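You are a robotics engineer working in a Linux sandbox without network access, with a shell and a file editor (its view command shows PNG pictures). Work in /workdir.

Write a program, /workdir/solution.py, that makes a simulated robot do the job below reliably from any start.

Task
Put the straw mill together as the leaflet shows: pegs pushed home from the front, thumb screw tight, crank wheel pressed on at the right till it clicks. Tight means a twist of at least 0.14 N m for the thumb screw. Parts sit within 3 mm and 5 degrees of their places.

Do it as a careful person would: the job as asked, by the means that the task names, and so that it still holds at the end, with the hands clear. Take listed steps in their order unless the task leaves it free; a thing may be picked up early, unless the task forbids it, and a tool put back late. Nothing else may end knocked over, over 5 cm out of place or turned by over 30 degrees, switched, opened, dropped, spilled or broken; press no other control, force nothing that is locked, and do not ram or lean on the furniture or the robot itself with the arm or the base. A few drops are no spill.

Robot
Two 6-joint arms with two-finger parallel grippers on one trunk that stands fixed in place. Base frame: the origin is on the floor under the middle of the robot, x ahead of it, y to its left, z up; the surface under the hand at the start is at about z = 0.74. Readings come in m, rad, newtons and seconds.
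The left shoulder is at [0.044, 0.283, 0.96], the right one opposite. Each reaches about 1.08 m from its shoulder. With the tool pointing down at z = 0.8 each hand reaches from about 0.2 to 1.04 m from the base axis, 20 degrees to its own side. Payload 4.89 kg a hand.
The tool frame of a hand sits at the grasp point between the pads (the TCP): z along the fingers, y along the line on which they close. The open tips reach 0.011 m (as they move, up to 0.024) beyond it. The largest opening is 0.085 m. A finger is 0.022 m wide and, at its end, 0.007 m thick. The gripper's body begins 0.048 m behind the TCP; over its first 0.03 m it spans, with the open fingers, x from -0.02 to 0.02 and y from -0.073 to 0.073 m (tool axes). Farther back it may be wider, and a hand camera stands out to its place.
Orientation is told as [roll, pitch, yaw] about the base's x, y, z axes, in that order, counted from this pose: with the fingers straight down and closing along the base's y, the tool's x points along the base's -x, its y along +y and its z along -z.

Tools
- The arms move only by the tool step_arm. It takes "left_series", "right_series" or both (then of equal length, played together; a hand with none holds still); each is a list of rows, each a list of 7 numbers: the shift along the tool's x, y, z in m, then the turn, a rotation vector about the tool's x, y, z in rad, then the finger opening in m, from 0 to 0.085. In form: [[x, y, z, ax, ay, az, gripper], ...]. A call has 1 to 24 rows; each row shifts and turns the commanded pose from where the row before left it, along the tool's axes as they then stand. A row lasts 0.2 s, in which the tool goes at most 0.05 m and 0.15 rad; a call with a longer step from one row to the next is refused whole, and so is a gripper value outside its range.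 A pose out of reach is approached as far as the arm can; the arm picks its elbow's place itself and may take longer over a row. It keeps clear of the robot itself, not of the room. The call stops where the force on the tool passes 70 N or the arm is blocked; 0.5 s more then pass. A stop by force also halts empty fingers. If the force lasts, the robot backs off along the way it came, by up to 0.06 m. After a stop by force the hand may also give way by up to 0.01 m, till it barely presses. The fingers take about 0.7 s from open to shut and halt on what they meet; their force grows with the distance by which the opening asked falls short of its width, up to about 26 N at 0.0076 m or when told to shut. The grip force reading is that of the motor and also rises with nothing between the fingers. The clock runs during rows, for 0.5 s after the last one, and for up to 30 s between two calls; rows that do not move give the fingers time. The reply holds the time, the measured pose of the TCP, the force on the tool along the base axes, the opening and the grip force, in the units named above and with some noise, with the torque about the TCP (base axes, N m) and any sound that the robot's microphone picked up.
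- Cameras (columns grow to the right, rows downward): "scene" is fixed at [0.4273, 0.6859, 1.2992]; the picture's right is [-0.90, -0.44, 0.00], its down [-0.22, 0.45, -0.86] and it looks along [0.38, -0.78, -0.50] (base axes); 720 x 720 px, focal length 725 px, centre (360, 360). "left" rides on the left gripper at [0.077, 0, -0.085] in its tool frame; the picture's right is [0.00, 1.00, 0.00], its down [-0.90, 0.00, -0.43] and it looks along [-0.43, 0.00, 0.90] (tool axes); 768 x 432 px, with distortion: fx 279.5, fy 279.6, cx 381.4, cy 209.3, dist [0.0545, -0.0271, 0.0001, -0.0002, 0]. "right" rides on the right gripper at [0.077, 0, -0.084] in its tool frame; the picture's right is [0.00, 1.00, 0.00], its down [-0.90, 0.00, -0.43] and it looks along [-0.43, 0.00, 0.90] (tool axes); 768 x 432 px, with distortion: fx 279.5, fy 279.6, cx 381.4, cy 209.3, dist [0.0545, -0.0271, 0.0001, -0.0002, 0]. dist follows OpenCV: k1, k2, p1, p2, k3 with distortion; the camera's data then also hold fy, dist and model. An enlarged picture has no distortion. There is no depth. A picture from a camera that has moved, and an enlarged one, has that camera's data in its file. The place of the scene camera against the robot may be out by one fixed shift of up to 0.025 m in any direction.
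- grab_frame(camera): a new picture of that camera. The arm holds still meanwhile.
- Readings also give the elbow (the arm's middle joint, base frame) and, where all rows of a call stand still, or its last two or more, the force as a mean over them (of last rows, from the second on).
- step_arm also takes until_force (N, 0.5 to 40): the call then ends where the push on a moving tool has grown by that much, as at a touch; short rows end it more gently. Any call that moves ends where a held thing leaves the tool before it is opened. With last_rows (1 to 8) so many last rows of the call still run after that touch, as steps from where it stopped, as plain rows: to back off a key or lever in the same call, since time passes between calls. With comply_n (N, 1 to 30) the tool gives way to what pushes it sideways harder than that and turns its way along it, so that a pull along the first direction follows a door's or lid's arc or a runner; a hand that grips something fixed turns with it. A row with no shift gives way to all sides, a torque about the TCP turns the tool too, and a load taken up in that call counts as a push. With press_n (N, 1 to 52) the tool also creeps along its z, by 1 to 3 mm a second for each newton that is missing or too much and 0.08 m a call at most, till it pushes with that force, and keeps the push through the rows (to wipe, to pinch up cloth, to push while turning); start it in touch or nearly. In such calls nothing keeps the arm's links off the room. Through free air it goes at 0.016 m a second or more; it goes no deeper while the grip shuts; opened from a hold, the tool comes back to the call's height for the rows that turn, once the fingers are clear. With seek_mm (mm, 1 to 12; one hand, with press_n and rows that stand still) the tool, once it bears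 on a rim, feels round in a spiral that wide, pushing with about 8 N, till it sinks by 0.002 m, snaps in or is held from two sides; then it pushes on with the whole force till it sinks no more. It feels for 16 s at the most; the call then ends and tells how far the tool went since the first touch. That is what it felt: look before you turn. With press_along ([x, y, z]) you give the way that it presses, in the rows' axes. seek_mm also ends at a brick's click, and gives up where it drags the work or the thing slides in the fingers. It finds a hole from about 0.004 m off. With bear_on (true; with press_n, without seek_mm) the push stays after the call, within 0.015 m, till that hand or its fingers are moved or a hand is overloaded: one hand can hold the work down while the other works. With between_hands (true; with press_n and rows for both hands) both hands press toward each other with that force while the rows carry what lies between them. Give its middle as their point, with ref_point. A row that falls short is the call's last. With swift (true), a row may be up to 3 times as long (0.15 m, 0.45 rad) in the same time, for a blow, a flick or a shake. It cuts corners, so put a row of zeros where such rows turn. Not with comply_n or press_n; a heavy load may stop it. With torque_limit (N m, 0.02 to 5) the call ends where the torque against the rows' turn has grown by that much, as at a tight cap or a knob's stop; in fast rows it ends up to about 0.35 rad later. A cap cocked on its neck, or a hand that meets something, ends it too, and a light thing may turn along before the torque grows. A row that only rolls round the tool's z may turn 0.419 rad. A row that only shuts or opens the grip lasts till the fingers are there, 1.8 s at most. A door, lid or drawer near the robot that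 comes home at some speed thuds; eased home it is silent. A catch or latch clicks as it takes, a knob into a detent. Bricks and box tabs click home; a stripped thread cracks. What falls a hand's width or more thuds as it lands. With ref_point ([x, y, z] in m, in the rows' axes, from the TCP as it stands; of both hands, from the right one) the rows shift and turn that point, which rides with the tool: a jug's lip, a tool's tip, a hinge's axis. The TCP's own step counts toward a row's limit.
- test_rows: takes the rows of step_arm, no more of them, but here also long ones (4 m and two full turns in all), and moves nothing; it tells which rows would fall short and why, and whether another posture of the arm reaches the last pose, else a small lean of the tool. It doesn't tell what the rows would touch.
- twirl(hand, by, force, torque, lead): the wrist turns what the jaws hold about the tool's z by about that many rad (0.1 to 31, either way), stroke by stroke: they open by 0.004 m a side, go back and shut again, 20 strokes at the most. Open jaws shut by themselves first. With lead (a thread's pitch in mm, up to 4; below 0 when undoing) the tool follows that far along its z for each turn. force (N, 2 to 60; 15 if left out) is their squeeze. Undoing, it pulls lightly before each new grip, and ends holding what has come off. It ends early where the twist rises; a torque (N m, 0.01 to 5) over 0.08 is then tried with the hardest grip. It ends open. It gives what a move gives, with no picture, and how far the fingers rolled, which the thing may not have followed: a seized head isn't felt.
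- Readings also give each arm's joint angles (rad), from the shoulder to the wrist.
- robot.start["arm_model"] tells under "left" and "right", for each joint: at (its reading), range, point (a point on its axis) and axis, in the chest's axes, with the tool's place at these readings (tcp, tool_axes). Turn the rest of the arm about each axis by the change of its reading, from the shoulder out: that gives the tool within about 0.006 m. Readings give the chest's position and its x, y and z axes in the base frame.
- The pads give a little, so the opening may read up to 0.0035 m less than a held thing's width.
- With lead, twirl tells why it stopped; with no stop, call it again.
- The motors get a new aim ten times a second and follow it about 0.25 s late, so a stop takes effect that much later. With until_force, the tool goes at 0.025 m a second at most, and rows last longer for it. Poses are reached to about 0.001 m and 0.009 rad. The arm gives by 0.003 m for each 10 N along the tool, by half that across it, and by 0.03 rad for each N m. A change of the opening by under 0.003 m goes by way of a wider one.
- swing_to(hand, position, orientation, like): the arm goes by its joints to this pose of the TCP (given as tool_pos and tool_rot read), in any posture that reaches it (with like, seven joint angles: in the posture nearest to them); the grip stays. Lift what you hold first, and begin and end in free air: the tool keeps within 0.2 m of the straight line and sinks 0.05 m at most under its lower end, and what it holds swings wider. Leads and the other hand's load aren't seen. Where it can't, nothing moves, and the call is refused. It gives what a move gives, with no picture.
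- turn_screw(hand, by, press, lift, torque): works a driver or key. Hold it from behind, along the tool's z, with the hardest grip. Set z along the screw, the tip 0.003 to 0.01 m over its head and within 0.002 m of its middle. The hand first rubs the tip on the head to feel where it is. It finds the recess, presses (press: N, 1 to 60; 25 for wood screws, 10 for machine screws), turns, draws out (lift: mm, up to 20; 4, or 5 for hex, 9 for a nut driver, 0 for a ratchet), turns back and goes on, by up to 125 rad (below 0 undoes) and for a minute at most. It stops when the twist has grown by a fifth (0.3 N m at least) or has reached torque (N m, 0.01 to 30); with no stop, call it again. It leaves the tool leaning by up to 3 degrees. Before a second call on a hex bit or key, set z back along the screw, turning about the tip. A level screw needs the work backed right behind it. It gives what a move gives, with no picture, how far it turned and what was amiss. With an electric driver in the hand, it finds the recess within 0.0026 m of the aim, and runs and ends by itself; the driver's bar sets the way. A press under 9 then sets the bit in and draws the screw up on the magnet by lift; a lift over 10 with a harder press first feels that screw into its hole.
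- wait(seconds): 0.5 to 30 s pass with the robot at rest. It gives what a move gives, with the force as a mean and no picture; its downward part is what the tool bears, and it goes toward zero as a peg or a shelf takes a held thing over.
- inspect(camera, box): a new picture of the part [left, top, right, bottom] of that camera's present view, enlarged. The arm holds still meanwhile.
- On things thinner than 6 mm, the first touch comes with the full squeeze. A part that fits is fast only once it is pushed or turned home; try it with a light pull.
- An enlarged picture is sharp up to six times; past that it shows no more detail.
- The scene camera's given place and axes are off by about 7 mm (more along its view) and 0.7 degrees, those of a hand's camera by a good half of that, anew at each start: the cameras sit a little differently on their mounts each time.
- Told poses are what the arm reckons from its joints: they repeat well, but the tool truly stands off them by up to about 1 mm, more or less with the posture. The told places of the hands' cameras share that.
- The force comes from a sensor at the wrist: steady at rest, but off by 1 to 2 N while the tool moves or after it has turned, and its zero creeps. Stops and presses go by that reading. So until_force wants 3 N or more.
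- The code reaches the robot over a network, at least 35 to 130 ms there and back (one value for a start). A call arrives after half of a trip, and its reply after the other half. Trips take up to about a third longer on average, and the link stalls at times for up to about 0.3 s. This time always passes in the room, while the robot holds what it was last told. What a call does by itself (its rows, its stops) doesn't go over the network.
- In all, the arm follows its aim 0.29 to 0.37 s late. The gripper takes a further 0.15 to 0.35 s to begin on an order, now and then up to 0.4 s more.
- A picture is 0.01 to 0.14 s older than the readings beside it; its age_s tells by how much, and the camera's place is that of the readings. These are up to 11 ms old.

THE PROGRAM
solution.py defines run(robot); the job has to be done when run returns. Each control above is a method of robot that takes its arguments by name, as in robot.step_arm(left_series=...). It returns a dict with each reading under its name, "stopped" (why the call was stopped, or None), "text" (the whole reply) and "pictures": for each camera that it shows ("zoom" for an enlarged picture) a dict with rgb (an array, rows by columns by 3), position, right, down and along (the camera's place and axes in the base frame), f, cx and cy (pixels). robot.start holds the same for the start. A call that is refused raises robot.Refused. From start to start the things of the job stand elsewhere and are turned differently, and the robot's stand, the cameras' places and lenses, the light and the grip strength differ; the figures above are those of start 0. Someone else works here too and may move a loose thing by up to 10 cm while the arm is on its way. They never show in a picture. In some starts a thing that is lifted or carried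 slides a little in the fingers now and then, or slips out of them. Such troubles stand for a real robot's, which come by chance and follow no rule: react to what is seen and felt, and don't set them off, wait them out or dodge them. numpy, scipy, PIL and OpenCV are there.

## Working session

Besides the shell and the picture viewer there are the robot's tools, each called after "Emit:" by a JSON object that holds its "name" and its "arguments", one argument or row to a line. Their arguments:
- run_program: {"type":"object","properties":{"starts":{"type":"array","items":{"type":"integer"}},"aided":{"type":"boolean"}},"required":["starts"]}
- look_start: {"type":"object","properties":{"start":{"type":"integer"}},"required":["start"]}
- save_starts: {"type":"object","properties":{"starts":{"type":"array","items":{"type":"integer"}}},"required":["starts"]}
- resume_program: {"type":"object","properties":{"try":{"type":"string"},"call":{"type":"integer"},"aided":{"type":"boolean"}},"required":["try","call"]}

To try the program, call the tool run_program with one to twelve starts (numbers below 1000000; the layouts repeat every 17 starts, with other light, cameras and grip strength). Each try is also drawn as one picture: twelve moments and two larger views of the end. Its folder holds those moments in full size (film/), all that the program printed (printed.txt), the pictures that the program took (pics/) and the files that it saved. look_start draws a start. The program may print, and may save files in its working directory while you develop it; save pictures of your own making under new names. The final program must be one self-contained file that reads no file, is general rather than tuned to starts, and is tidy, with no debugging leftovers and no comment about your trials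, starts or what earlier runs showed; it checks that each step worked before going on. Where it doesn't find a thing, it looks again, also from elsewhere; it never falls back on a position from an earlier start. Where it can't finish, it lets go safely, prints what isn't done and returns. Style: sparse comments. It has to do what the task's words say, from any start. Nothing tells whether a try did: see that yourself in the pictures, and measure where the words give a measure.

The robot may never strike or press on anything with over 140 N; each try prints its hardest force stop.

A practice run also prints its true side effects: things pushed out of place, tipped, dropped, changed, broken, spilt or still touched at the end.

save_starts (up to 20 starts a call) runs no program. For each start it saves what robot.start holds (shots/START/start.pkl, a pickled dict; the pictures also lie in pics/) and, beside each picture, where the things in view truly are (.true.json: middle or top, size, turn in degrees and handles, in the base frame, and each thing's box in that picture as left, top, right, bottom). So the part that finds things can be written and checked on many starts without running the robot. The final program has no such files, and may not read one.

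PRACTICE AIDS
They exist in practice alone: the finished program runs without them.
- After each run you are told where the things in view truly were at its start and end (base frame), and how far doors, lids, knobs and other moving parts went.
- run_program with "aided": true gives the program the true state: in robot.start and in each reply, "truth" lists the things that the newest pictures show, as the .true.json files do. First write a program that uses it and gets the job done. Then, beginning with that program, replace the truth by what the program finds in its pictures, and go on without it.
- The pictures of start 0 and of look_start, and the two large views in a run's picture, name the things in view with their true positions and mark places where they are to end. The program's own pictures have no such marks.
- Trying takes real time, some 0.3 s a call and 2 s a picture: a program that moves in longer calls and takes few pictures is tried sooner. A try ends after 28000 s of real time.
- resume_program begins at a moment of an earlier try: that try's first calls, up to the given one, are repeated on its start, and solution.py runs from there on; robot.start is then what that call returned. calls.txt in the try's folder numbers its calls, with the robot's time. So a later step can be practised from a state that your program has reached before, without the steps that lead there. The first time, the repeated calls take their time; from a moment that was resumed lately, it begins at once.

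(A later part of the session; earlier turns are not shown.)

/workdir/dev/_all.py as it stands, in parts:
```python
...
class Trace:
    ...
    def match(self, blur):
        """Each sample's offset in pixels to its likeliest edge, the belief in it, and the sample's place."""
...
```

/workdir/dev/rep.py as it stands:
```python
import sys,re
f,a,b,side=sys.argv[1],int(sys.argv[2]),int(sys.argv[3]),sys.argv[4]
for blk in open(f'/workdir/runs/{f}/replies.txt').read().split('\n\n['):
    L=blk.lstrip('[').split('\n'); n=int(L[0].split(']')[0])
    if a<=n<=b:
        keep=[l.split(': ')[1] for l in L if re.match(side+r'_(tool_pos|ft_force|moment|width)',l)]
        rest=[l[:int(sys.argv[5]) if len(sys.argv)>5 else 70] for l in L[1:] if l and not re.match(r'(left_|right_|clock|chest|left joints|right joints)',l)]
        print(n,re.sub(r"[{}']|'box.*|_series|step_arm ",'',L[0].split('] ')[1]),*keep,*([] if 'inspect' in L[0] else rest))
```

Emit:
{"name": "run_program", "arguments": {
  "starts": [1,7,8,10,12,13]
}}

```text
start 1: the program ran to its end; ended at 1303 s after 560 calls; force stops 0; side effects: none; picture: runs/018_start1/film.png
truly, at the start (base frame, m): long pale roller middle [0.803, 0.136, 0.765], turned 100.0 degrees; short dark roller middle [0.882, 0.152, 0.765], turned 91.0 degrees; brass saddle middle [0.97, 0.299, 0.753], turned -54.0 degrees; beech bridge middle [0.976, -0.217, 0.749], turned 49.0 degrees; locking peg middle [0.738, -0.248, 0.749], turned -104.0 degrees; straw guide middle [0.801, 0.291, 0.75], turned -139.0 degrees; locking peg middle [0.788, -0.321, 0.749], turned -111.0 degrees; straw guide middle [0.989, -0.018, 0.75], turned 81.0 degrees; thumb screw middle [0.811, -0.4, 0.762], turned -63.0 degrees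; crank wheel middle [0.705, -0.423, 0.76], turned -34.0 degrees
truly, at the end (base frame, m): long pale roller middle [0.841, -0.09, 0.792], turned 180.0 degrees; short dark roller middle [0.839, -0.08, 0.832], turned 0.0 degrees; brass saddle middle [0.84, -0.079, 0.85], turned -90.0 degrees; beech bridge middle [0.84, -0.08, 0.878], turned 90.0 degrees; locking peg middle [0.83, -0.135, 0.878], turned -89.0 degrees; straw guide middle [0.683, 0.06, 0.75], turned 179.0 degrees; locking peg middle [0.83, -0.025, 0.878], turned -91.0 degrees; straw guide middle [0.989, -0.018, 0.75], turned 81.0 degrees; thumb screw middle [0.84, -0.08, 0.886], turned -159.0 degrees; crank wheel middle [0.705, -0.423, 0.76], turned -34.0 degrees
back guide: the guide slipped out of the fingers
back guide: the fingers did not close on the guide as they should
back guide: the fingers did not close on the guide as they should
back guide: the fingers did not close on the guide as they should
back guide: the fingers did not close on the guide as they should
back guide: the fingers did not close on the guide as they should
back guide: the fingers did not close on the guide as they should
back guide: the fingers did not close on the guide as they should
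back guide: the fingers did not close on the guide as they should
back guide: the fingers did not close on the guide as they should
back guide: the fingers did not close on the guide as they should
back guide: the fingers did not close on the guide as they should
the back guide could not be put in

start 7: the program ran to its end; ended at 1239 s after 534 calls; force stops 1, the hardest at 70 N; side effects: none; picture: runs/018_start7/film.png
truly, at the start (base frame, m): long pale roller middle [0.845, 0.181, 0.765], turned 115.0 degrees; short dark roller middle [0.918, 0.215, 0.765], turned 105.0 degrees; brass saddle middle [0.688, 0.106, 0.753], turned -144.0 degrees; beech bridge middle [0.655, -0.258, 0.749], turned -72.0 degrees; locking peg middle [0.846, -0.238, 0.749], turned -67.0 degrees; straw guide middle [0.814, 0.316, 0.75], turned 106.0 degrees; locking peg middle [0.859, -0.299, 0.749], turned -81.0 degrees; straw guide middle [0.965, 0.057, 0.75], turned 13.0 degrees; thumb screw middle [0.853, -0.375, 0.762], turned 138.0 degrees; crank wheel middle [0.755, -0.367, 0.76], turned -94.0 degrees
truly, at the end (base frame, m): long pale roller middle [0.84, -0.09, 0.792], turned 0.0 degrees; short dark roller middle [0.84, -0.08, 0.832], turned 0.0 degrees; brass saddle middle [0.84, -0.08, 0.85], turned 90.0 degrees; beech bridge middle [0.84, -0.08, 0.878], turned 90.0 degrees; locking peg middle [0.83, -0.025, 0.878], turned -90.0 degrees; straw guide middle [0.664, 0.061, 0.75], turned -1.0 degrees; locking peg middle [0.83, -0.135, 0.878], turned -90.0 degrees; straw guide middle [0.965, 0.057, 0.75], turned 13.0 degrees; thumb screw middle [0.84, -0.08, 0.886], turned 55.0 degrees; crank wheel middle [0.755, -0.367, 0.76], turned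 -94.0 degrees
back guide: the fingers did not close on the guide as they should
back guide: the fingers did not close on the guide as they should
back guide: the fingers did not close on the guide as they should
back guide: the fingers did not close on the guide as they should
back guide: the fingers did not close on the guide as they should
back guide: the fingers did not close on the guide as they should
back guide: the fingers did not close on the guide as they should
back guide: the fingers did not close on the guide as they should
back guide: the fingers did not close on the guide as they should
back guide: the fingers did not close on the guide as they should
the back guide could not be put in

start 8: the program ran to its end; ended at 2414 s after 1190 calls; force stops 0; side effects: none; picture: runs/018_start8/film.png
truly, at the start (base frame, m): long pale roller middle [0.78, 0.192, 0.765], turned 64.0 degrees; short dark roller middle [0.853, 0.158, 0.765], turned 55.0 degrees; brass saddle middle [0.739, 0.008, 0.753], turned 103.0 degrees; beech bridge middle [0.957, -0.228, 0.749], turned 102.0 degrees; locking peg middle [0.715, -0.104, 0.749], turned 72.0 degrees; straw guide middle [0.76, 0.337, 0.75], turned -140.0 degrees; locking peg middle [0.839, -0.172, 0.749], turned -105.0 degrees; straw guide middle [0.954, 0.27, 0.75], turned 98.0 degrees; thumb screw middle [0.9, -0.382, 0.762], turned -136.0 degrees; crank wheel middle [0.808, -0.351, 0.76], turned -66.0 degrees; screw block middle [0.927, -0.358, 0.752], turned -78.0 degrees; beaded caul middle [0.76, -0.605, 0.747], turned -90.0 degrees; beaded caul middle [0.852, -0.605, 0.747], turned -90.0 degrees
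truly, at the end (base frame, m): long pale roller middle [0.89, -0.038, 0.792], turned 0.0 degrees; short dark roller middle [0.891, -0.029, 0.832], turned 0.0 degrees; brass saddle middle [0.89, -0.03, 0.85], turned -90.0 degrees; beech bridge middle [0.89, -0.03, 0.878], turned -90.0 degrees; locking peg middle [0.879, -0.085, 0.878], turned 83.0 degrees; straw guide middle [0.946, -0.03, 0.804], turned 90.0 degrees; locking peg middle [0.879, 0.024, 0.878], turned -86.0 degrees; straw guide middle [0.834, -0.03, 0.804], turned 90.0 degrees; thumb screw middle [0.89, -0.03, 0.886], turned 160.0 degrees; crank wheel middle [0.89, -0.118, 0.792], turned 180.0 degrees
thumb screw: the screw slipped out of the fingers
thumb screw: the right arm was stopped on its way: stopped in row 2 (right hand): the held thing left the tool; the commanded pose is now the measured one
left peg: the peg slipped out of the fingers
left peg: the peg slipped out of the fingers
left peg: no peg is seen
left peg: no peg is seen
left peg: no peg is seen
left peg: no peg is seen
left peg: no peg is seen
left peg: no peg is seen
left peg: no peg is seen
left peg: no peg is seen
left peg: no peg is seen
left peg: no peg is seen
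left peg: no peg is seen
left peg: no peg is seen
the left peg could not be put in

start 10: the program ran to its end; ended at 1981 s after 936 calls; force stops 0; side effects: none; picture: runs/018_start10/film.png
truly, at the start (base frame, m): long pale roller middle [0.765, 0.111, 0.765], turned 122.0 degrees; short dark roller middle [0.832, 0.156, 0.765], turned 112.0 degrees; brass saddle middle [0.672, -0.04, 0.753], turned -34.0 degrees; beech bridge middle [0.957, -0.281, 0.749], turned -106.0 degrees; locking peg middle [0.666, -0.131, 0.749], turned 62.0 degrees; straw guide middle [0.808, 0.271, 0.75], turned -92.0 degrees; locking peg middle [0.859, -0.24, 0.749], turned -96.0 degrees; straw guide middle [0.65, 0.183, 0.75], turned 63.0 degrees; thumb screw middle [0.885, -0.4, 0.762], turned -46.0 degrees; crank wheel middle [0.679, -0.338, 0.76], turned -121.0 degrees; roller rest middle [0.796, 0.138, 0.745], turned -63.0 degrees
truly, at the end (base frame, m): long pale roller middle [0.84, -0.088, 0.792], turned 180.0 degrees; short dark roller middle [0.841, -0.079, 0.832], turned 0.0 degrees; brass saddle middle [0.84, -0.079, 0.85], turned 90.0 degrees; beech bridge middle [0.84, -0.08, 0.878], turned -90.0 degrees; locking peg middle [0.829, -0.025, 0.878], turned 89.0 degrees; straw guide middle [0.784, -0.08, 0.804], turned -90.0 degrees; locking peg middle [0.83, -0.135, 0.878], turned -90.0 degrees; straw guide middle [0.896, -0.08, 0.804], turned -89.0 degrees; thumb screw middle [0.84, -0.08, 0.886], turned -130.0 degrees; crank wheel middle [0.84, -0.168, 0.792], turned 0.0 degrees
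back guide: the fingers did not close on the guide as they should
left peg: the peg slipped out of the fingers
left peg: no peg is seen
left peg: no peg is seen
left peg: no peg is seen
left peg: no way was found to bring the left peg to its place
left peg: no way was found to bring the left peg to its place
left peg: no way was found to bring the left peg to its place
left peg: no way was found to bring the left peg to its place
left peg: no way was found to bring the left peg to its place
left peg: no peg is seen
left peg: no peg is seen
left peg: no way was found to bring the left peg to its place
left peg: the peg is not where it was
left peg: no way was found to bring the left peg to its place
the left peg could not be put in

start 12: the program ran to its end; ended at 1990 s after 960 calls; force stops 0; side effects: none; picture: runs/018_start12/film.png
truly, at the start (base frame, m): long pale roller middle [0.744, 0.239, 0.765], turned 81.0 degrees; short dark roller middle [0.824, 0.228, 0.765], turned 71.0 degrees; brass saddle middle [0.686, 0.114, 0.753], turned -11.0 degrees; beech bridge middle [0.951, -0.26, 0.749], turned 109.0 degrees; locking peg middle [0.682, -0.083, 0.749], turned 142.0 degrees; straw guide middle [0.647, 0.211, 0.75], turned -95.0 degrees; locking peg middle [0.789, -0.184, 0.749], turned -63.0 degrees; straw guide middle [1.004, 0.305, 0.75], turned 152.0 degrees; thumb screw middle [0.704, -0.271, 0.762], turned -122.0 degrees; crank wheel middle [0.712, -0.377, 0.76], turned -119.0 degrees; screw block middle [0.82, -0.35, 0.752], turned -90.0 degrees; beaded caul middle [0.71, -0.605, 0.747], turned -90.0 degrees; beaded caul middle [0.802, -0.605, 0.747], turned -90.0 degrees; dark pressure bar middle [0.894, -0.605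, 0.749], turned -90.0 degrees
truly, at the end (base frame, m): long pale roller middle [0.84, -0.038, 0.792], turned 0.0 degrees; short dark roller middle [0.841, -0.029, 0.831], turned 0.0 degrees; brass saddle middle [0.84, -0.03, 0.85], turned 90.0 degrees; beech bridge middle [0.84, -0.03, 0.878], turned -90.0 degrees; locking peg middle [0.829, 0.025, 0.878], turned 104.0 degrees; straw guide middle [0.896, -0.031, 0.804], turned -90.0 degrees; locking peg middle [0.83, -0.085, 0.878], turned -90.0 degrees; straw guide middle [0.784, -0.03, 0.804], turned 90.0 degrees; thumb screw middle [0.84, -0.03, 0.886], turned 137.0 degrees; crank wheel middle [0.84, -0.118, 0.792], turned 0.0 degrees; beaded caul middle [0.71, -0.605, 0.747], turned -90.0 degrees
left peg: the peg slipped out of the fingers
left peg: no peg is seen
left peg: no way was found to bring the left peg to its place
left peg: no peg is seen
left peg: no way was found to bring the left peg to its place
left peg: no way was found to bring the left peg to its place
left peg: no peg is seen
left peg: no peg is seen
left peg: no peg is seen
left peg: the peg is not where it was
left peg: no peg is seen
left peg: no peg is seen
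left peg: no way was found to bring the left peg to its place
left peg: no peg is seen
the left peg could not be put in

start 13: the program ran to its end; ended at 1361 s after 599 calls; force stops 0; side effects: none; picture: runs/018_start13/film.png
truly, at the start (base frame, m): long pale roller middle [0.908, 0.109, 0.765], turned 90.0 degrees; short dark roller middle [0.989, 0.111, 0.765], turned 81.0 degrees; brass saddle middle [0.784, 0.144, 0.753], turned 42.0 degrees; beech bridge middle [0.91, -0.451, 0.749], turned -179.0 degrees; locking peg middle [0.72, -0.212, 0.749], turned -129.0 degrees; straw guide middle [0.684, 0.26, 0.75], turned -61.0 degrees; locking peg middle [0.926, -0.197, 0.749], turned -77.0 degrees; straw guide middle [0.803, 0.294, 0.75], turned -70.0 degrees; thumb screw middle [0.796, -0.348, 0.762], turned 1.0 degrees; crank wheel middle [0.696, -0.316, 0.76], turned -25.0 degrees
truly, at the end (base frame, m): long pale roller middle [0.841, -0.09, 0.792], turned 180.0 degrees; short dark roller middle [0.839, -0.08, 0.832], turned 0.0 degrees; brass saddle middle [0.84, -0.08, 0.85], turned 90.0 degrees; beech bridge middle [0.84, -0.08, 0.878], turned 90.0 degrees; locking peg middle [0.83, -0.025, 0.878], turned -91.0 degrees; straw guide middle [0.989, 0.004, 0.75], turned 110.0 degrees; locking peg middle [0.83, -0.135, 0.878], turned -90.0 degrees; straw guide middle [0.642, 0.061, 0.75], turned 178.0 degrees; thumb screw middle [0.84, -0.08, 0.886], turned -102.0 degrees; crank wheel middle [0.696, -0.316, 0.76], turned -25.0 degrees
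saddle: the fingers did not close on the saddle as they should
bridge: the bridge slipped out of the fingers
bridge: the right arm was stopped on its way: stopped in row 1 (right hand): the held thing left the tool; the commanded pose is now the measured one
back guide: the back guide has shifted too far in the fingers
back guide: the guide slipped out of the fingers
back guide: the guide slipped out of the fingers
back guide: the fingers did not close on the guide as they should
back guide: the fingers did not close on the guide as they should
back guide: the guide is not where it was
back guide: the fingers did not close on the guide as they should
back guide: the fingers did not close on the guide as they should
back guide: the guide is not where it was
back guide: the fingers did not close on the guide as they should
back guide: the guide is not where it was
back guide: the fingers did not close on the guide as they should
the back guide could not be put in
```

```bash
cd /workdir; cat > dev/sum.sh <<'E'
#!/bin/bash
for d in /workdir/runs/$1_*; do echo "== $(basename $d)"; grep -E "SETBACK|GIVEN|END|search|replan|Error" $d/log.txt | cut -c1-${3:-130} | head -${2:-12}; done
E
chmod +x dev/sum.sh; dev/sum.sh 018
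```

```text
== 018_start1
[269] SETBACK the guide slipped out of the fingers
[286] search 0 []
[295] SETBACK the fingers did not close on the guide as they should
[312] search 0 []
[321] SETBACK the fingers did not close on the guide as they should
[338] search 0 []
[347] SETBACK the fingers did not close on the guide as they should
[364] search 0 []
[377] SETBACK the fingers did not close on the guide as they should
[394] search 0 []
[403] SETBACK the fingers did not close on the guide as they should
[420] search 0 []
== 018_start10
[263] SETBACK the fingers did not close on the guide as they should
[280] search 0 []
[374] SETBACK the peg slipped out of the fingers
[392] search 0 ['peg']
[410] search 50 ['peg']
[428] search -50 ['peg']
[428] SETBACK no peg is seen
[446] search 0 ['peg']
[464] search 50 ['peg']
[482] search -50 ['peg']
[482] SETBACK no peg is seen
[500] search 0 ['peg']
== 018_start12
[345] SETBACK the peg slipped out of the fingers
[362] search 0 ['peg']
[380] search 50 ['peg']
[398] search -50 ['peg']
[398] SETBACK no peg is seen
[416] search 0 ['peg']
[434] search 50 []
[434] SETBACK no way was found to bring the left peg to its place
[452] search 0 ['peg']
[470] search 50 ['peg']
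[488] search -50 ['peg']
[488] SETBACK no peg is seen
== 018_start13
[102] SETBACK the fingers did not close on the saddle as they should
[119] search 0 []
[148] SETBACK the bridge slipped out of the fingers
[149] SETBACK the right arm was stopped on its way: stopped in row 1 (right hand): the held thing left the tool; the commanded pos
[166] search 0 []
[318] SETBACK the back guide has shifted too far in the fingers
[319] SETBACK the guide slipped out of the fingers
[336] search 0 []
[344] SETBACK the guide slipped out of the fingers
[362] search 0 []
[384] SETBACK the fingers did not close on the guide as they should
[401] search 0 []
== 018_start7
[272] SETBACK the fingers did not close on the guide as they should
[289] search 0 []
[301] SETBACK the fingers did not close on the guide as they should
[318] search 0 []
[327] SETBACK the fingers did not close on the guide as they should
[344] search 0 []
[353] SETBACK the fingers did not close on the guide as they should
[370] search 0 []
[379] SETBACK the fingers did not close on the guide as they should
[396] search 0 []
[405] SETBACK the fingers did not close on the guide as they should
[422] search 0 []
== 018_start8
[193] replan right peg right 0.54 0.00
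[205] replan right peg right 0.54 0.00
[217] replan right peg right 0.54 0.00
[233] replan right peg right 0.54 0.00
[245] replan right peg right 0.54 0.00
[257] replan right peg right 0.54 0.00
[269] replan right peg right 0.54 0.00
[288] SETBACK the screw slipped out of the fingers
[289] SETBACK the right arm was stopped on its way: stopped in row 2 (right hand): the held thing left the tool; the commanded pos
[306] search 0 []
[498] SETBACK the peg slipped out of the fingers
[516] search 0 ['peg']
```

```bash
cd /workdir; cat > dev/lg.sh <<'E'
#!/bin/bash
awk -v a=$2 -v b=$3 -v w=${4:-150} '{c=substr($1,2)+0; if (c>=a && c<=b) print substr($0,1,w)}' /workdir/runs/$1/log.txt | tr -s ' '
E
chmod +x dev/lg.sh; dev/lg.sh 018_start12 330 345; echo; dev/lg.sh 018_start10 360 374;  echo; dev/lg.sh 018_start8 165 217; echo; dev/lg.sh 018_start1 240 295 | grep -v "286\]  *refit"
```

```text
[337] examine pale roller 0.93 503 [-1.4 -0.2 51.8] [-0. 0.1 -0. ]
[337] examine dark roller 0.89 718 [-1.2 0.8 91.4] [0. 0.1 0.1]
[337] examine saddle 0.91 256 [-0.6 0.5 97.3] [ 0.7 0.1 -0.2]
[337] examine bridge 0.95 1744 [ -0.1 -0. 129.4] [ 0.6 0. -0.4]
[337] examine peg 0.85 852 [-54.3 -28.2 137.5] [ 0.8 12.1 0.7]
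[337] examine peg 0.95 830 [ 55.1 -28. 137.6] [ 0.4 -0.8 0.4]
[337] examine screw 0.87 1499 [ -0.2 0.4 124.4] [ 0.3 -0. 3.7]
[337] examine guide 0.94 824 [ 0.2 56.4 54.1] [0. 0.6 0.1]
[337] examine guide 0.93 2831 [ -0.2 -55.9 54.2] [0.2 0.4 0.1]
[337] examine wheel 0.99 449 [68. 0.1 52.2] [-0.7 0.4 0.1]
[337] plan left peg right 0.68 seat 0.00 [ -0. -17. 17.7] 18.00 0.00
[341] refit peg (0.96 90) [ 0.2 0.2 -0. -0.7 0.5 13.1]
[344] closed 17.90 28.30 [-0.4 -1. -0.6] [0.5 0.4 0.1]
[345] SETBACK the peg slipped out of the fingers

[367] examine pale roller 0.97 470 [-1.5 0.1 51.8] [0. 0.1 0. ]
[367] examine dark roller 0.90 686 [-1.5 0.5 92.7] [0.1 0.8 0.2]
[367] examine saddle 0.97 177 [-0.5 0. 97.4] [ 0.9 0.2 -0. ]
[367] examine bridge 0.96 1708 [ 0.3 0.1 129.3] [ 0.4 0.1 -0.6]
[367] examine peg 0.89 918 [-55.4 -28.2 137.5] [ 1.2 -14.3 -0.8]
[367] examine peg 0.95 851 [ 55.3 -28.1 137.6] [ 0.4 -1.8 -0.2]
[367] examine screw 0.92 1519 [ 0.2 0.3 124.5] [0.4 0.2 1.6]
[367] examine guide 0.97 925 [ 0.1 56.1 54.1] [-0.3 0.2 0.1]
[367] examine guide 0.96 2836 [ 0.3 -56.6 54.1] [ 0.3 0.2 -0.1]
[367] examine wheel 0.99 619 [68.2 0. 51.9] [0.4 0.4 0.1]
[367] plan left peg left 0.66 seat 0.00 [ -0. -17. 17.7] 18.00 0.00
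[370] refit peg (0.93 88) [ 0.3 -0. 0. -0.1 -0.9 0.6]
[373] closed 18.10 30.10 [-0.4 1.1 0. ] [-0.2 0.3 0. ]
[374] SETBACK the peg slipped out of the fingers

[165] sight peg (0.97 124) (0.99 108) [-0.4 -0.2 0.2] [-0.1 -1.8 0.7] mill (0.97 497) (0.99 191) [1. 0.1 0.8]
[166] aim [-0.1 1.7 -0.3]
[167] entered 3.50 [-0.5 -0.2 -0.6]
[168] in [0. 0.3 0.1] [-1.4 0.3 0. ] True 
[172] examine peg 0.98 208 [-54.8 -28.2 137.5] [ 1.5 -0.8 0.5]
[172] plan right peg right 0.44 seat 0.00 [ -0. -17. 17.7] 18.00 0.00
[175] refit peg (0.99 175) [ 1.2 -0.7 -0.1 1.1 2.5 0.7]
[178] closed 17.90 30.20 [-0.6 -0.3 0.3] [-0. 0.1 0.1]
[180] sight peg (0.98 108) [-0.5 0. -0.3] [-0. 2.1 4.6]
[183] sight peg (0.98 135) (0.97 105) [ 1.5 0.6 -0.2] [0.2 9.7 0.3] mill (0.98 395) (0.96 545) [0.5 0.1 0.6]
[186] sight peg (0.98 134) (0.99 91) [-0.3 0.2 -0.1] [ 1. -1.1 -1.8] mill (0.98 435) (0.96 512) [0.6 0.4 0.7]
[187] aim [0.1 1.6 0.6]
[188] entered 3.58 [-0.2 -0.1 -0.4]
[189] in [ 0.1 0.2 -0.1] [-0.3 -0.4 -0.1] True 
[193] examine peg 0.94 238 [ 55.1 -28.3 137.2] [ 1.2 12.9 -0.3]
[193] replan right peg right 0.54 0.00
[198] closed 17.90 30.00 [0.3 0. 0.3] [-0.7 3.8 -1.4]
[200] slid? 0.59 0.62
[200] sight peg (0.54 65) (0.68 26) [ 0.1 0.1 -0.4] [ 0.2 -11.2 -0.5] mill (0.98 363) (0.97 444) [0.7 0.2 0.7]
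[200] entered 58.43 [0.3 0. 0.3]
[201] in [-2.4 0.9 1. ] [-1.5 0.6 -0.6] True 
[205] examine peg 0.96 233 [ 53.8 -28.2 137.1] [ 1.3 -7.4 0.6]
[205] replan right peg right 0.54 0.00
[210] closed 17.90 30.00 [0.4 0. 0.3] [ 0.3 -3.7 -1.2]
[212] sight peg (0.79 74) (0.90 15) [-0.1 -0.3 -2.2] [-0.4 0.5 1.3] mill (0.98 374) (0.98 443) [0.5 0.1 0.5]
[212] entered 58.97 [0.4 0. 0.3]
[213] in [ 1.8 0.5 -0.3] [-2.2 -0.7 0.4] True 
[217] examine peg 0.88 233 [ 56.2 -28.7 137.2] [ 0.7 7.5 -5.1]
[217] replan right peg right 0.54 0.00

[241] twist 0.00 [11. 17. 26.] [-0.3 -0.1 0.5]
[242] twist 0.00 [15. 22. 67.] [ 1.3 -0.7 1.2]
[247] examine screw 0.93 334 [ 0.5 0.1 124.5] [ 0.1 -0. 0.1]
[247] plan back guide left 6.50 [679.7 58.8 740. ] None [-0. -0.4 22.5] 54.00 0.00
[251] refit guide (0.96 347) [ 0.1 -0.7 -0. -2.3 -0.8 -0.3]
[254] closed 53.80 40.60 [0.4 0.1 0.1] [-0.6 -0.3 0.7]
[258] down [0.4 0.5 1.5] [ 0.2 0.2 -0.1]
[261] refit guide (0.97 347) [ 1.3 0.2 -0.2 -0.3 2.3 2.3]
[261] plan back guide right 3.05 seat 0.00 [24.3 6.4 43.8] 5.40 0.00
[265] refit guide (0.87 350) [-0.6 0.6 0. -3.8 0.6 -1.4]
[268] closed 5.90 39.40 [-0.2 0.1 0.5] [0.7 0.3 0.8]
[269] SETBACK the guide slipped out of the fingers
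[286] found guide 1.42 [680.3 59.6 750.1]
[286] search 0 []
[286] plan back guide right 3.05 seat 0.00 [-24.3 -6.4 43.8] 5.40 0.00
[290] refit guide (0.87 349) [-0.5 -0.5 0.1 -2.4 0.7 -0.8]
[293] closed 0.00 31.30 [-1.7 -0.7 5.1] [-0.1 -0.2 -1.3]
[295] SETBACK the fingers did not close on the guide as they should
```

```bash
cd /workdir; for s in 8 10 12 13; do echo "= $s"; sed -n '/plan back guide/,/plan front/p' runs/018_start$s/log.txt | grep -vE "refit|search|found|aim|entered" | cut -c1-130 | tr -s ' ' | head -16; done; grep -h -B3 -A3 "70 N\|passed\|blocked" runs/018_start7/replies.txt | grep -i "stopped" | head; awk '/^\[[0-9]+\]/{c=$0} /^stopped/ && !/as was asked|amount asked/{print c, substr($0,1,150)}' runs/018_start7/replies.txt
```

```text
= 8
[391] plan back guide left 11.77 [ 729. -189.7 740. ] None [ 0. 5.4 22.5] 54.00 0.00
[398] closed 54.00 29.80 [-0.2 -0.3 0.8] [ 0.6 0.4 -0.2]
[402] down [ 0.4 0.5 -0. ] [0.4 0.2 1.2]
[405] plan back guide right 8.47 seat 0.00 [24.3 9.7 43. ] 5.40 0.00
[412] closed 6.00 28.20 [-0.8 -0.5 1.1] [-0.4 0.6 0.2]
[414] sight guide (0.91 297) [-0.3 0.4 -0.4] [-2.7 3.7 -1.7]
[418] sight guide (0.00 0) (0.98 29) [ 1.7 0.1 -0.7] [-0.3 -1. -0.2] mill (0.89 32) (0.97 319) [ 0.5 -0.1 0.6]
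[421] sight guide (0.00 0) (0.97 32) [0.7 0. 0.2] [-0.1 -0.6 -0.1] mill (0.82 13) (0.98 335) [0.3 0.4 0.2]
[424] in [-0.6 0.4 -1. ] [-0.4 -0.7 1.2] True 
[428] examine guide 0.98 75 [-0.2 55.9 54.3] [-0.1 -0.1 0.9]
[428] plan front guide left 0.57 seat 0.00 [ 0. 8.3 24.1] 54.00 0.00
= 10
[254] plan back guide right 3.05 seat 0.00 [24.3 6.4 43.8] 5.40 0.00
[261] closed 0.00 20.70 [-0.4 -0.6 3.7] [-1.1 1.3 -2. ]
[263] SETBACK the fingers did not close on the guide as they should
[280] plan back guide right 3.05 seat 0.00 [24.3 6.4 43.8] 5.40 0.00
[287] closed 6.00 28.60 [ 0. -0.6 0.1] [-0.3 0.8 1.2]
[289] sight guide (0.98 289) [-0.4 0.6 -0.4] [ 0.8 7.2 -3.2]
[293] sight guide (0.96 36) (0.96 71) [ 0.9 -0. 0.9] [ -9.2 -46.2 4.6] mill (0.98 49) (0.97 349) [ 0.1 -0.1 0.7]
[296] sight guide (0.85 59) (0.98 68) [ 0.2 -0.7 -0.5] [-4.7 -2.3 1.5] mill (0.98 42) (0.98 351) [-0. -0.3 0.6]
[299] in [ 0.2 -0.1 -1.1] [-0.4 -0.1 1.2] True 
[303] examine guide 0.96 203 [ 0.3 55.9 54.1] [-0. -0.3 0.5]
[303] plan front guide left 0.55 seat 0.00 [ 0. 8.3 24.1] 54.00 0.00
= 12
[252] plan back guide right 4.52 seat 0.00 [-24.3 -16.8 43.6] 5.40 0.00
[258] closed 6.00 26.20 [0.1 0.2 0. ] [-0.3 -0.2 0.3]
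[260] sight guide (0.94 304) [ 0.1 -0.5 -0. ] [ 0.6 -3.2 2.2]
[264] sight guide (0.97 116) (0.98 30) [ 0.2 -0.2 -0.6] [1.9 9.1 1.6] mill (0.98 36) (0.96 384) [ 0. -0.2 0.3]
[267] sight guide (0.91 43) (1.00 29) [-0.2 -0.3 0.3] [ 1.7 3.3 -0.2] mill (0.96 24) (0.95 405) [ 0.2 -0.2 0.2]
[270] in [-0.1 -0.3 -0.7] [-0.4 0. 1. ] True 
[274] examine guide 0.98 84 [ 0.2 55.9 54.6] [-0.1 -0.8 0.2]
[274] plan front guide left 2.43 seat 0.00 [ 0. 17.7 25.1] 54.00 0.00
= 13
[302] plan back guide right 3.88 seat 0.00 [-24.3 -12.8 43.6] 5.40 0.00
[308] closed 6.00 36.40 [-0.1 0.2 0.4] [-0.4 -0.4 0.9]
[310] sight guide (0.96 315) [ 0.7 -0.6 -1.2] [-0. 3.2 0.4]
[314] sight guide (0.92 91) (0.64 13) [-0.9 -0.7 3.1] [ 3.5 -10.1 -4.4] mill (1.00 44) (0.98 353) [-0.4 0.5 0.2]
[317] slid? 0.74 0.80
[317] sight guide (0.76 22) (0.89 10) [6. 0. 0.7] [ 0.7 -258.1 -1.2] mill (0.99 37) (0.97 382) [-0.3 0.6 0.3]
[318] SETBACK the back guide has shifted too far in the fingers
[319] SETBACK the guide slipped out of the fingers
[336] plan back guide left 6.06 [678.4 59.5 740. ] None [-0. -0.4 22.5] 54.00 0.00
[342] closed 54.00 38.00 [-0.3 0.1 0.8] [-0.6 -0.7 0.6]
[344] SETBACK the guide slipped out of the fingers
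[362] plan back guide left 6.06 [678.4 59.5 740. ] None [-0. -0.4 22.5] 54.00 0.00
[368] closed 54.00 38.10 [0.3 0.5 0.1] [-0.3 0.2 -0.2]
[372] down [ 1.2 -0. 7.8] [ 1. -0.2 1.6]
[375] plan back guide right 2.86 seat 0.00 [24.3 -0.8 42.7] 5.40 0.00
[382] closed 0.00 27.60 [-1.4 -0.5 3.6] [-1.6 0.7 -1.6]
stopped in row 1 (right hand): the force on the tool passed its limit at 70 N (the readings are from after the stop); the commanded pose is now the measured one
stopped in row 3 (right hand): the held thing left the tool; the commanded pose is now the measured one
[351] step_arm {'right_series': 3} stopped in row 1 (right hand): the force on the tool passed its limit at 70 N (the readings are from after the stop); the commanded pose is now the me
[510] step_arm {'right_series': 3} stopped in row 3 (right hand): the held thing left the tool; the commanded pose is now the measured one
```

```bash
cd /workdir; for s in 1 7 8 10 12 13; do echo "= $s"; grep -E "strokes" runs/018_start$s/log.txt; grep -E "stroke " runs/018_start$s/log.txt | awk '{printf "%s%s ", $3, ($4=="False"?"!":"")} END{print ""}'; grep -E "twist" runs/018_start$s/log.txt | tr -d '[]' | awk '{printf "%s/%s ", $3, $6} END{print ""}'; grep -E "examine (screw|peg)" runs/018_start$s/log.txt | tr -s ' ' | tail -6; done
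```

```text
= 1
[194]   strokes -4.00 1.50
0.30 1.39 2.49 3.58 4.68 5.77 6.86 7.47! 
0.00/26. 0.00/67. 
[156] examine peg 0.97 202 [-54.7 -28. 137.4] [ 1. -0.1 0.4]
[177] examine peg 0.96 187 [ 54.3 -28.1 137.3] [0.9 0.3 0.4]
[247] examine screw 0.93 334 [ 0.5 0.1 124.5] [ 0.1 -0. 0.1]
= 7
[195]   strokes -4.10 1.40
0.28 1.37 2.47 3.56 4.66 5.75 6.84 7.45! 
0.00/22. 0.00/23. 0.00/33. 
[157] examine peg 0.95 213 [-54.8 -28.1 137.2] [ 0.9 -0.5 -0.5]
[178] examine peg 0.98 217 [ 54.8 -28.1 137.5] [1. 2.3 0.7]
[249] examine screw 0.95 339 [ -0.2 0.3 124.4] [ 0.1 -0. -0. ]
= 8
[325]   strokes -1.20 1.40
0.28 0.80 1.31 1.83 2.35 2.86 3.38 3.90 4.42 4.93 5.45 5.97 6.49 7.00 7.50! 
-0.20/15. 
[269] examine peg 0.92 245 [ 56.5 -28.7 137.4] [ 1.3 9.3 -4.1]
[281] examine peg 0.97 224 [ 54.3 -28.3 137.3] [ 1.4 -0.5 -0.5]
[391] examine screw 0.93 341 [ 0.3 -0.1 124.5] [0. 0. 0.2]
[491] examine peg 0.90 997 [-54.3 -28.4 137.5] [ 0.8 -13.3 0.2]
[491] examine peg 0.90 1016 [ 55.2 -29.5 137.4] [ 0.6 14.2 1.3]
[491] examine screw 0.90 1512 [ 0.3 0.2 124.5] [ 0.3 0.2 -2.8]
= 10
[198]   strokes -4.00 1.50
0.30 1.39 2.49 3.58 4.68 5.77 6.86 7.42! 
0.04/14. 0.04/19. 0.04/24. 0.04/30. 0.04/28. 0.04/36. 
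[157] examine peg 0.96 194 [-54.7 -28.1 137.3] [ 0.7 -0.4 -0. ]
[178] examine peg 0.97 206 [ 55.2 -28. 137.6] [1.3 0.1 0.5]
[254] examine screw 0.94 342 [ 0.3 0. 124.4] [-0.1 -0. 0. ]
[367] examine peg 0.89 918 [-55.4 -28.2 137.5] [ 1.2 -14.3 -0.8]
[367] examine peg 0.95 851 [ 55.3 -28.1 137.6] [ 0.4 -1.8 -0.2]
[367] examine screw 0.92 1519 [ 0.2 0.3 124.5] [0.4 0.2 1.6]
= 12
[199]   strokes -2.30 2.70
0.54 1.53 2.53 3.52 4.52 5.51 6.51 7.47! 
0.01/24. 0.01/51. 
[161] examine peg 0.96 227 [-55. -28.3 137.3] [0.9 2.9 0.4]
[182] examine peg 0.96 216 [ 55.1 -28.2 137.4] [ 1. -1.4 -0.2]
[252] examine screw 0.94 324 [ -0.2 0.2 124.4] [0.2 0.1 0. ]
[337] examine peg 0.85 852 [-54.3 -28.2 137.5] [ 0.8 12.1 0.7]
[337] examine peg 0.95 830 [ 55.1 -28. 137.6] [ 0.4 -0.8 0.4]
[337] examine screw 0.87 1499 [ -0.2 0.4 124.4] [ 0.3 -0. 3.7]
= 13
[247]   strokes -4.10 1.40
0.28 1.37 2.47 3.56 4.66 5.75 6.84 7.45! 
0.02/21. 0.02/24. 0.02/24. 0.02/39. 
[209] examine peg 0.98 198 [-54.4 -28.2 137.5] [ 0.9 -1. -0.1]
[230] examine peg 0.97 218 [ 54.9 -28. 137.2] [ 1.2 -0.2 -0. ]
[302] examine screw 0.94 335 [ -0.4 -0.1 124.5] [-0.1 -0.1 -0. ]
```

```bash
cd /workdir; cat > dev/slides.py <<'E'
import sys,re,glob,numpy as np
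for d in sorted(sum((glob.glob(f'/workdir/runs/{a}_*') for a in sys.argv[1:]),[])):
    out=[];k=0
    for l in open(d+'/log.txt'):
        if 'closed' in l: k=0
        m=re.match(r'\[(\d+)\]\s+sight ([a-z ]+) \(.*?\[(.*?)\] \[(.*?)\]',l)
        if m:
            k+=1; p,r=(np.array(x.split(),float) for x in m.groups()[2:])
            if np.hypot(p[0],p[2])>2 or abs(r[1])>25: out.append(f'{m[1]}:{m[2][:4]}#{k} x{p[0]:.1f} z{p[2]:.1f} r{r[1]:.0f}')
        if 'slipped' in l: out.append(l.split()[0]+'SLIP'+l.split()[3][:4]+f'#{k}')
    print(d.split('/')[-1],' | '.join(out))
E
python dev/slides.py 013 018; dev/lg.sh 018_start13 95 103;  dev/lg.sh 018_start13 140 149;  dev/lg.sh 018_start13 166 170 | grep -v refit; dev/lg.sh 018_start8 281 289;  dev/lg.sh 018_start8 306 325 | grep -v "306.*refit"; python dev/rep.py 018_start13 146 149 right; python dev/rep.py 018_start8 287 289 right;  python dev/rep.py 018_start13 342 344 left; python dev/rep.py 018_start7 349 353 right
```

```text
013_start0 56:pale#2 x0.4 z-0.6 r52 | 80:dark#2 x2.5 z-0.8 r4 | 124:brid#2 x1.6 z3.4 r35 | 151:peg#2 x0.9 z0.9 r78
013_start3 
013_start5 80:dark#2 x2.3 z-0.8 r6
018_start1 [269]SLIPguid#0
018_start10 293:guid#2 x0.9 z0.9 r-46 | [374]SLIPpeg#0
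018_start12 [345]SLIPpeg#0
018_start13 59:pale#2 x0.2 z-0.4 r-74 | [148]SLIPbrid#0 | 175:brid#1 x1.1 z-1.9 r4 | 314:guid#2 x-0.9 z3.1 r-10 | 317:guid#3 x6.0 z0.7 r-258 | [319]SLIPguid#3 | [344]SLIPguid#0
018_start7 
018_start8 105:sadd#2 x-0.2 z2.8 r-26 | 212:peg#1 x-0.1 z-2.2 r0 | 224:peg#1 x0.1 z-0.5 r-94 | 228:peg#2 x-0.8 z-0.3 r50 | 240:peg#1 x1.2 z-1.7 r5 | 264:peg#1 x0.8 z-2.3 r3 | [288]SLIPscre#0 | [498]SLIPpeg#0 | [542]SLIPpeg#0
[97] refit saddle (1.00 249) [ 0.6 0.3 1. 2. -2.7 1.1]
[100] closed 0.00 30.60 [0.2 0.1 0.4] [0.5 0.3 0.1]
[102] SETBACK the fingers did not close on the saddle as they should
[141] examine saddle 1.00 369 [-0.1 0.9 97.5] [ 1. -0.1 0.3]
[141] plan bridge right 0.23 seat 0.00 [ 0. 0. 25.8] 32.00 0.00
[144] refit bridge (0.96 235) [ 1.9 1.5 0.4 0.4 -6.6 0.8]
[147] closed 32.00 38.30 [-0.1 0.3 0.5] [-0.2 0.1 0. ]
[148] SETBACK the bridge slipped out of the fingers
[149] SETBACK the right arm was stopped on its way: stopped in row 1 (right hand): the held thing left the tool; the commanded pose is now the measure
[166] found bridge 1.40 [ 910.4 -452.7 751.2]
[166] search 0 []
[166] plan bridge right 0.23 seat 0.00 [ 0. 0. 25.8] 32.00 0.00
[281] examine peg 0.97 224 [ 54.3 -28.3 137.3] [ 1.4 -0.5 -0.5]
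[281] plan thumb screw right 0.41 seat 0.00 [ 0. 7. 57.1] 31.00 0.00
[284] refit screw (0.95 204) [ 0.8 -0.5 -0.1 -4.6 -2.6 22.5]
[287] closed 31.20 30.00 [ 0.4 0.2 -0.3] [-0.2 -0. -0.1]
[288] SETBACK the screw slipped out of the fingers
[289] SETBACK the right arm was stopped on its way: stopped in row 2 (right hand): the held thing left the tool; the commanded pose is now the measure
[306] found screw 1.19 [ 865.7 -409.9 751.9]
[306] search 0 []
[306] plan thumb screw right 0.90 seat 0.00 [ 0. 10.2 55.6] 31.00 0.00
[310] refit screw (0.88 201) [ 1.5 0.9 -0.1 -2.1 0.2 1.3]
[313] closed 31.20 30.10 [ 0.4 0.1 -0.3] [-0.7 0.6 -0.3]
[315] sight screw (0.96 163) [ 0.2 0.9 -0.3] [-5.1 -5.1 2.7]
[319] sight screw (0.93 169) (0.96 133) [-0.6 0.6 -0.3] [-0.1 -1.8 -0. ] mill (0.93 126) (0.99 163) [ 0.6 -0.2 0.2]
[322] sight screw (0.90 169) (0.98 132) [-0.3 0.1 -0.1] [ 0.2 -1.3 -0.1] mill (0.99 133) (0.99 165) [ 0.7 -0.1 0.3]
[323] aim [ 0.3 -0.4 -1.4]
[324] entered 4.10 [ 0.3 0.3 -0.9]
[325] in [ 0.1 -0.3 0.1] [-0.5 0. 4.5] False 
[325] strokes -1.20 1.40
146 right: 9, until_force: 6 [0.9102, -0.4505, 0.7663] [0.2, -0.1, 0.5] [0.01, 0.04, -0.01] 0.0464
147 right: 3 [0.9102, -0.4505, 0.7662] [-0.1, 0.3, 0.5] [-0.03, -0.01, -0.01] 0.032
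148 right: 6 [0.9103, -0.4504, 0.8062] [0.5, 0.5, -0.2] [-0.06, 0.06, -0.04] 0.0204
149 right: 9 [0.9106, -0.4504, 0.8055] [0.4, 0.0, 0.5] [-0.02, 0.05, -0.02] 0.0204 stopped in row 1 (right hand): the held thing left the tool; the comma
287 right: 3 [0.8991, -0.3754, 0.7972] [0.4, 0.2, -0.3] [-0.06, 0.01, -0.03] 0.0312
288 right: 6 [0.8988, -0.3755, 0.8378] [0.0, 0.2, -0.7] [-0.06, -0.01, -0.03] 0.0189
289 right: 14 [0.8989, -0.3756, 0.8376] [0.3, 0.5, -0.7] [-0.09, 0.04, -0.05] 0.0189 stopped in row 2 (right hand): the held thing left the tool; the comma
342 left: 3 [0.8035, 0.293, 0.7633] [-0.3, 0.1, 0.8] [0.0, -0.04, -0.02] 0.054
343 left: 6 [0.8033, 0.293, 0.8039] [-0.5, -0.4, -0.3] [0.05, -0.08, -0.02] 0.054
344 left: 17 [0.7285, 0.1528, 0.8019] [1.4, 2.0, -0.7] [-0.32, 0.22, 0.03] 0.042 stopped in row 12 (left hand): the held thing left the tool; the comma
349 right: 4 [0.6955, 0.0645, 0.8179] [-0.2, 0.7, 0.2] [-0.1, -0.01, 0.0] 0.0188
350 right: 9, until_force: 6 [0.6949, 0.0677, 0.7836] [-0.2, -0.5, 0.1] [0.07, -0.04, 0.01] 0.0188
351 right: 3 [0.6955, 0.0667, 0.7858] [-0.1, -1.1, 3.2] [0.05, 0.06, 0.01] 0.0 stops so far: 1, the hardest at 70 N stopped in row 1 (right hand): the force on the tool passed its limit 
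352 right: 3 [0.6954, 0.0667, 0.7846] [-0.3, -0.4, -1.0] [0.07, -0.05, -0.01] 0.0188 stops so far: 1, the hardest at 70 N
353 right: 5 [0.6955, 0.0628, 0.8442] [0.3, 0.1, -1.0] [-0.01, 0.03, -0.01] 0.0188 stops so far: 1, the hardest at 70 N
```

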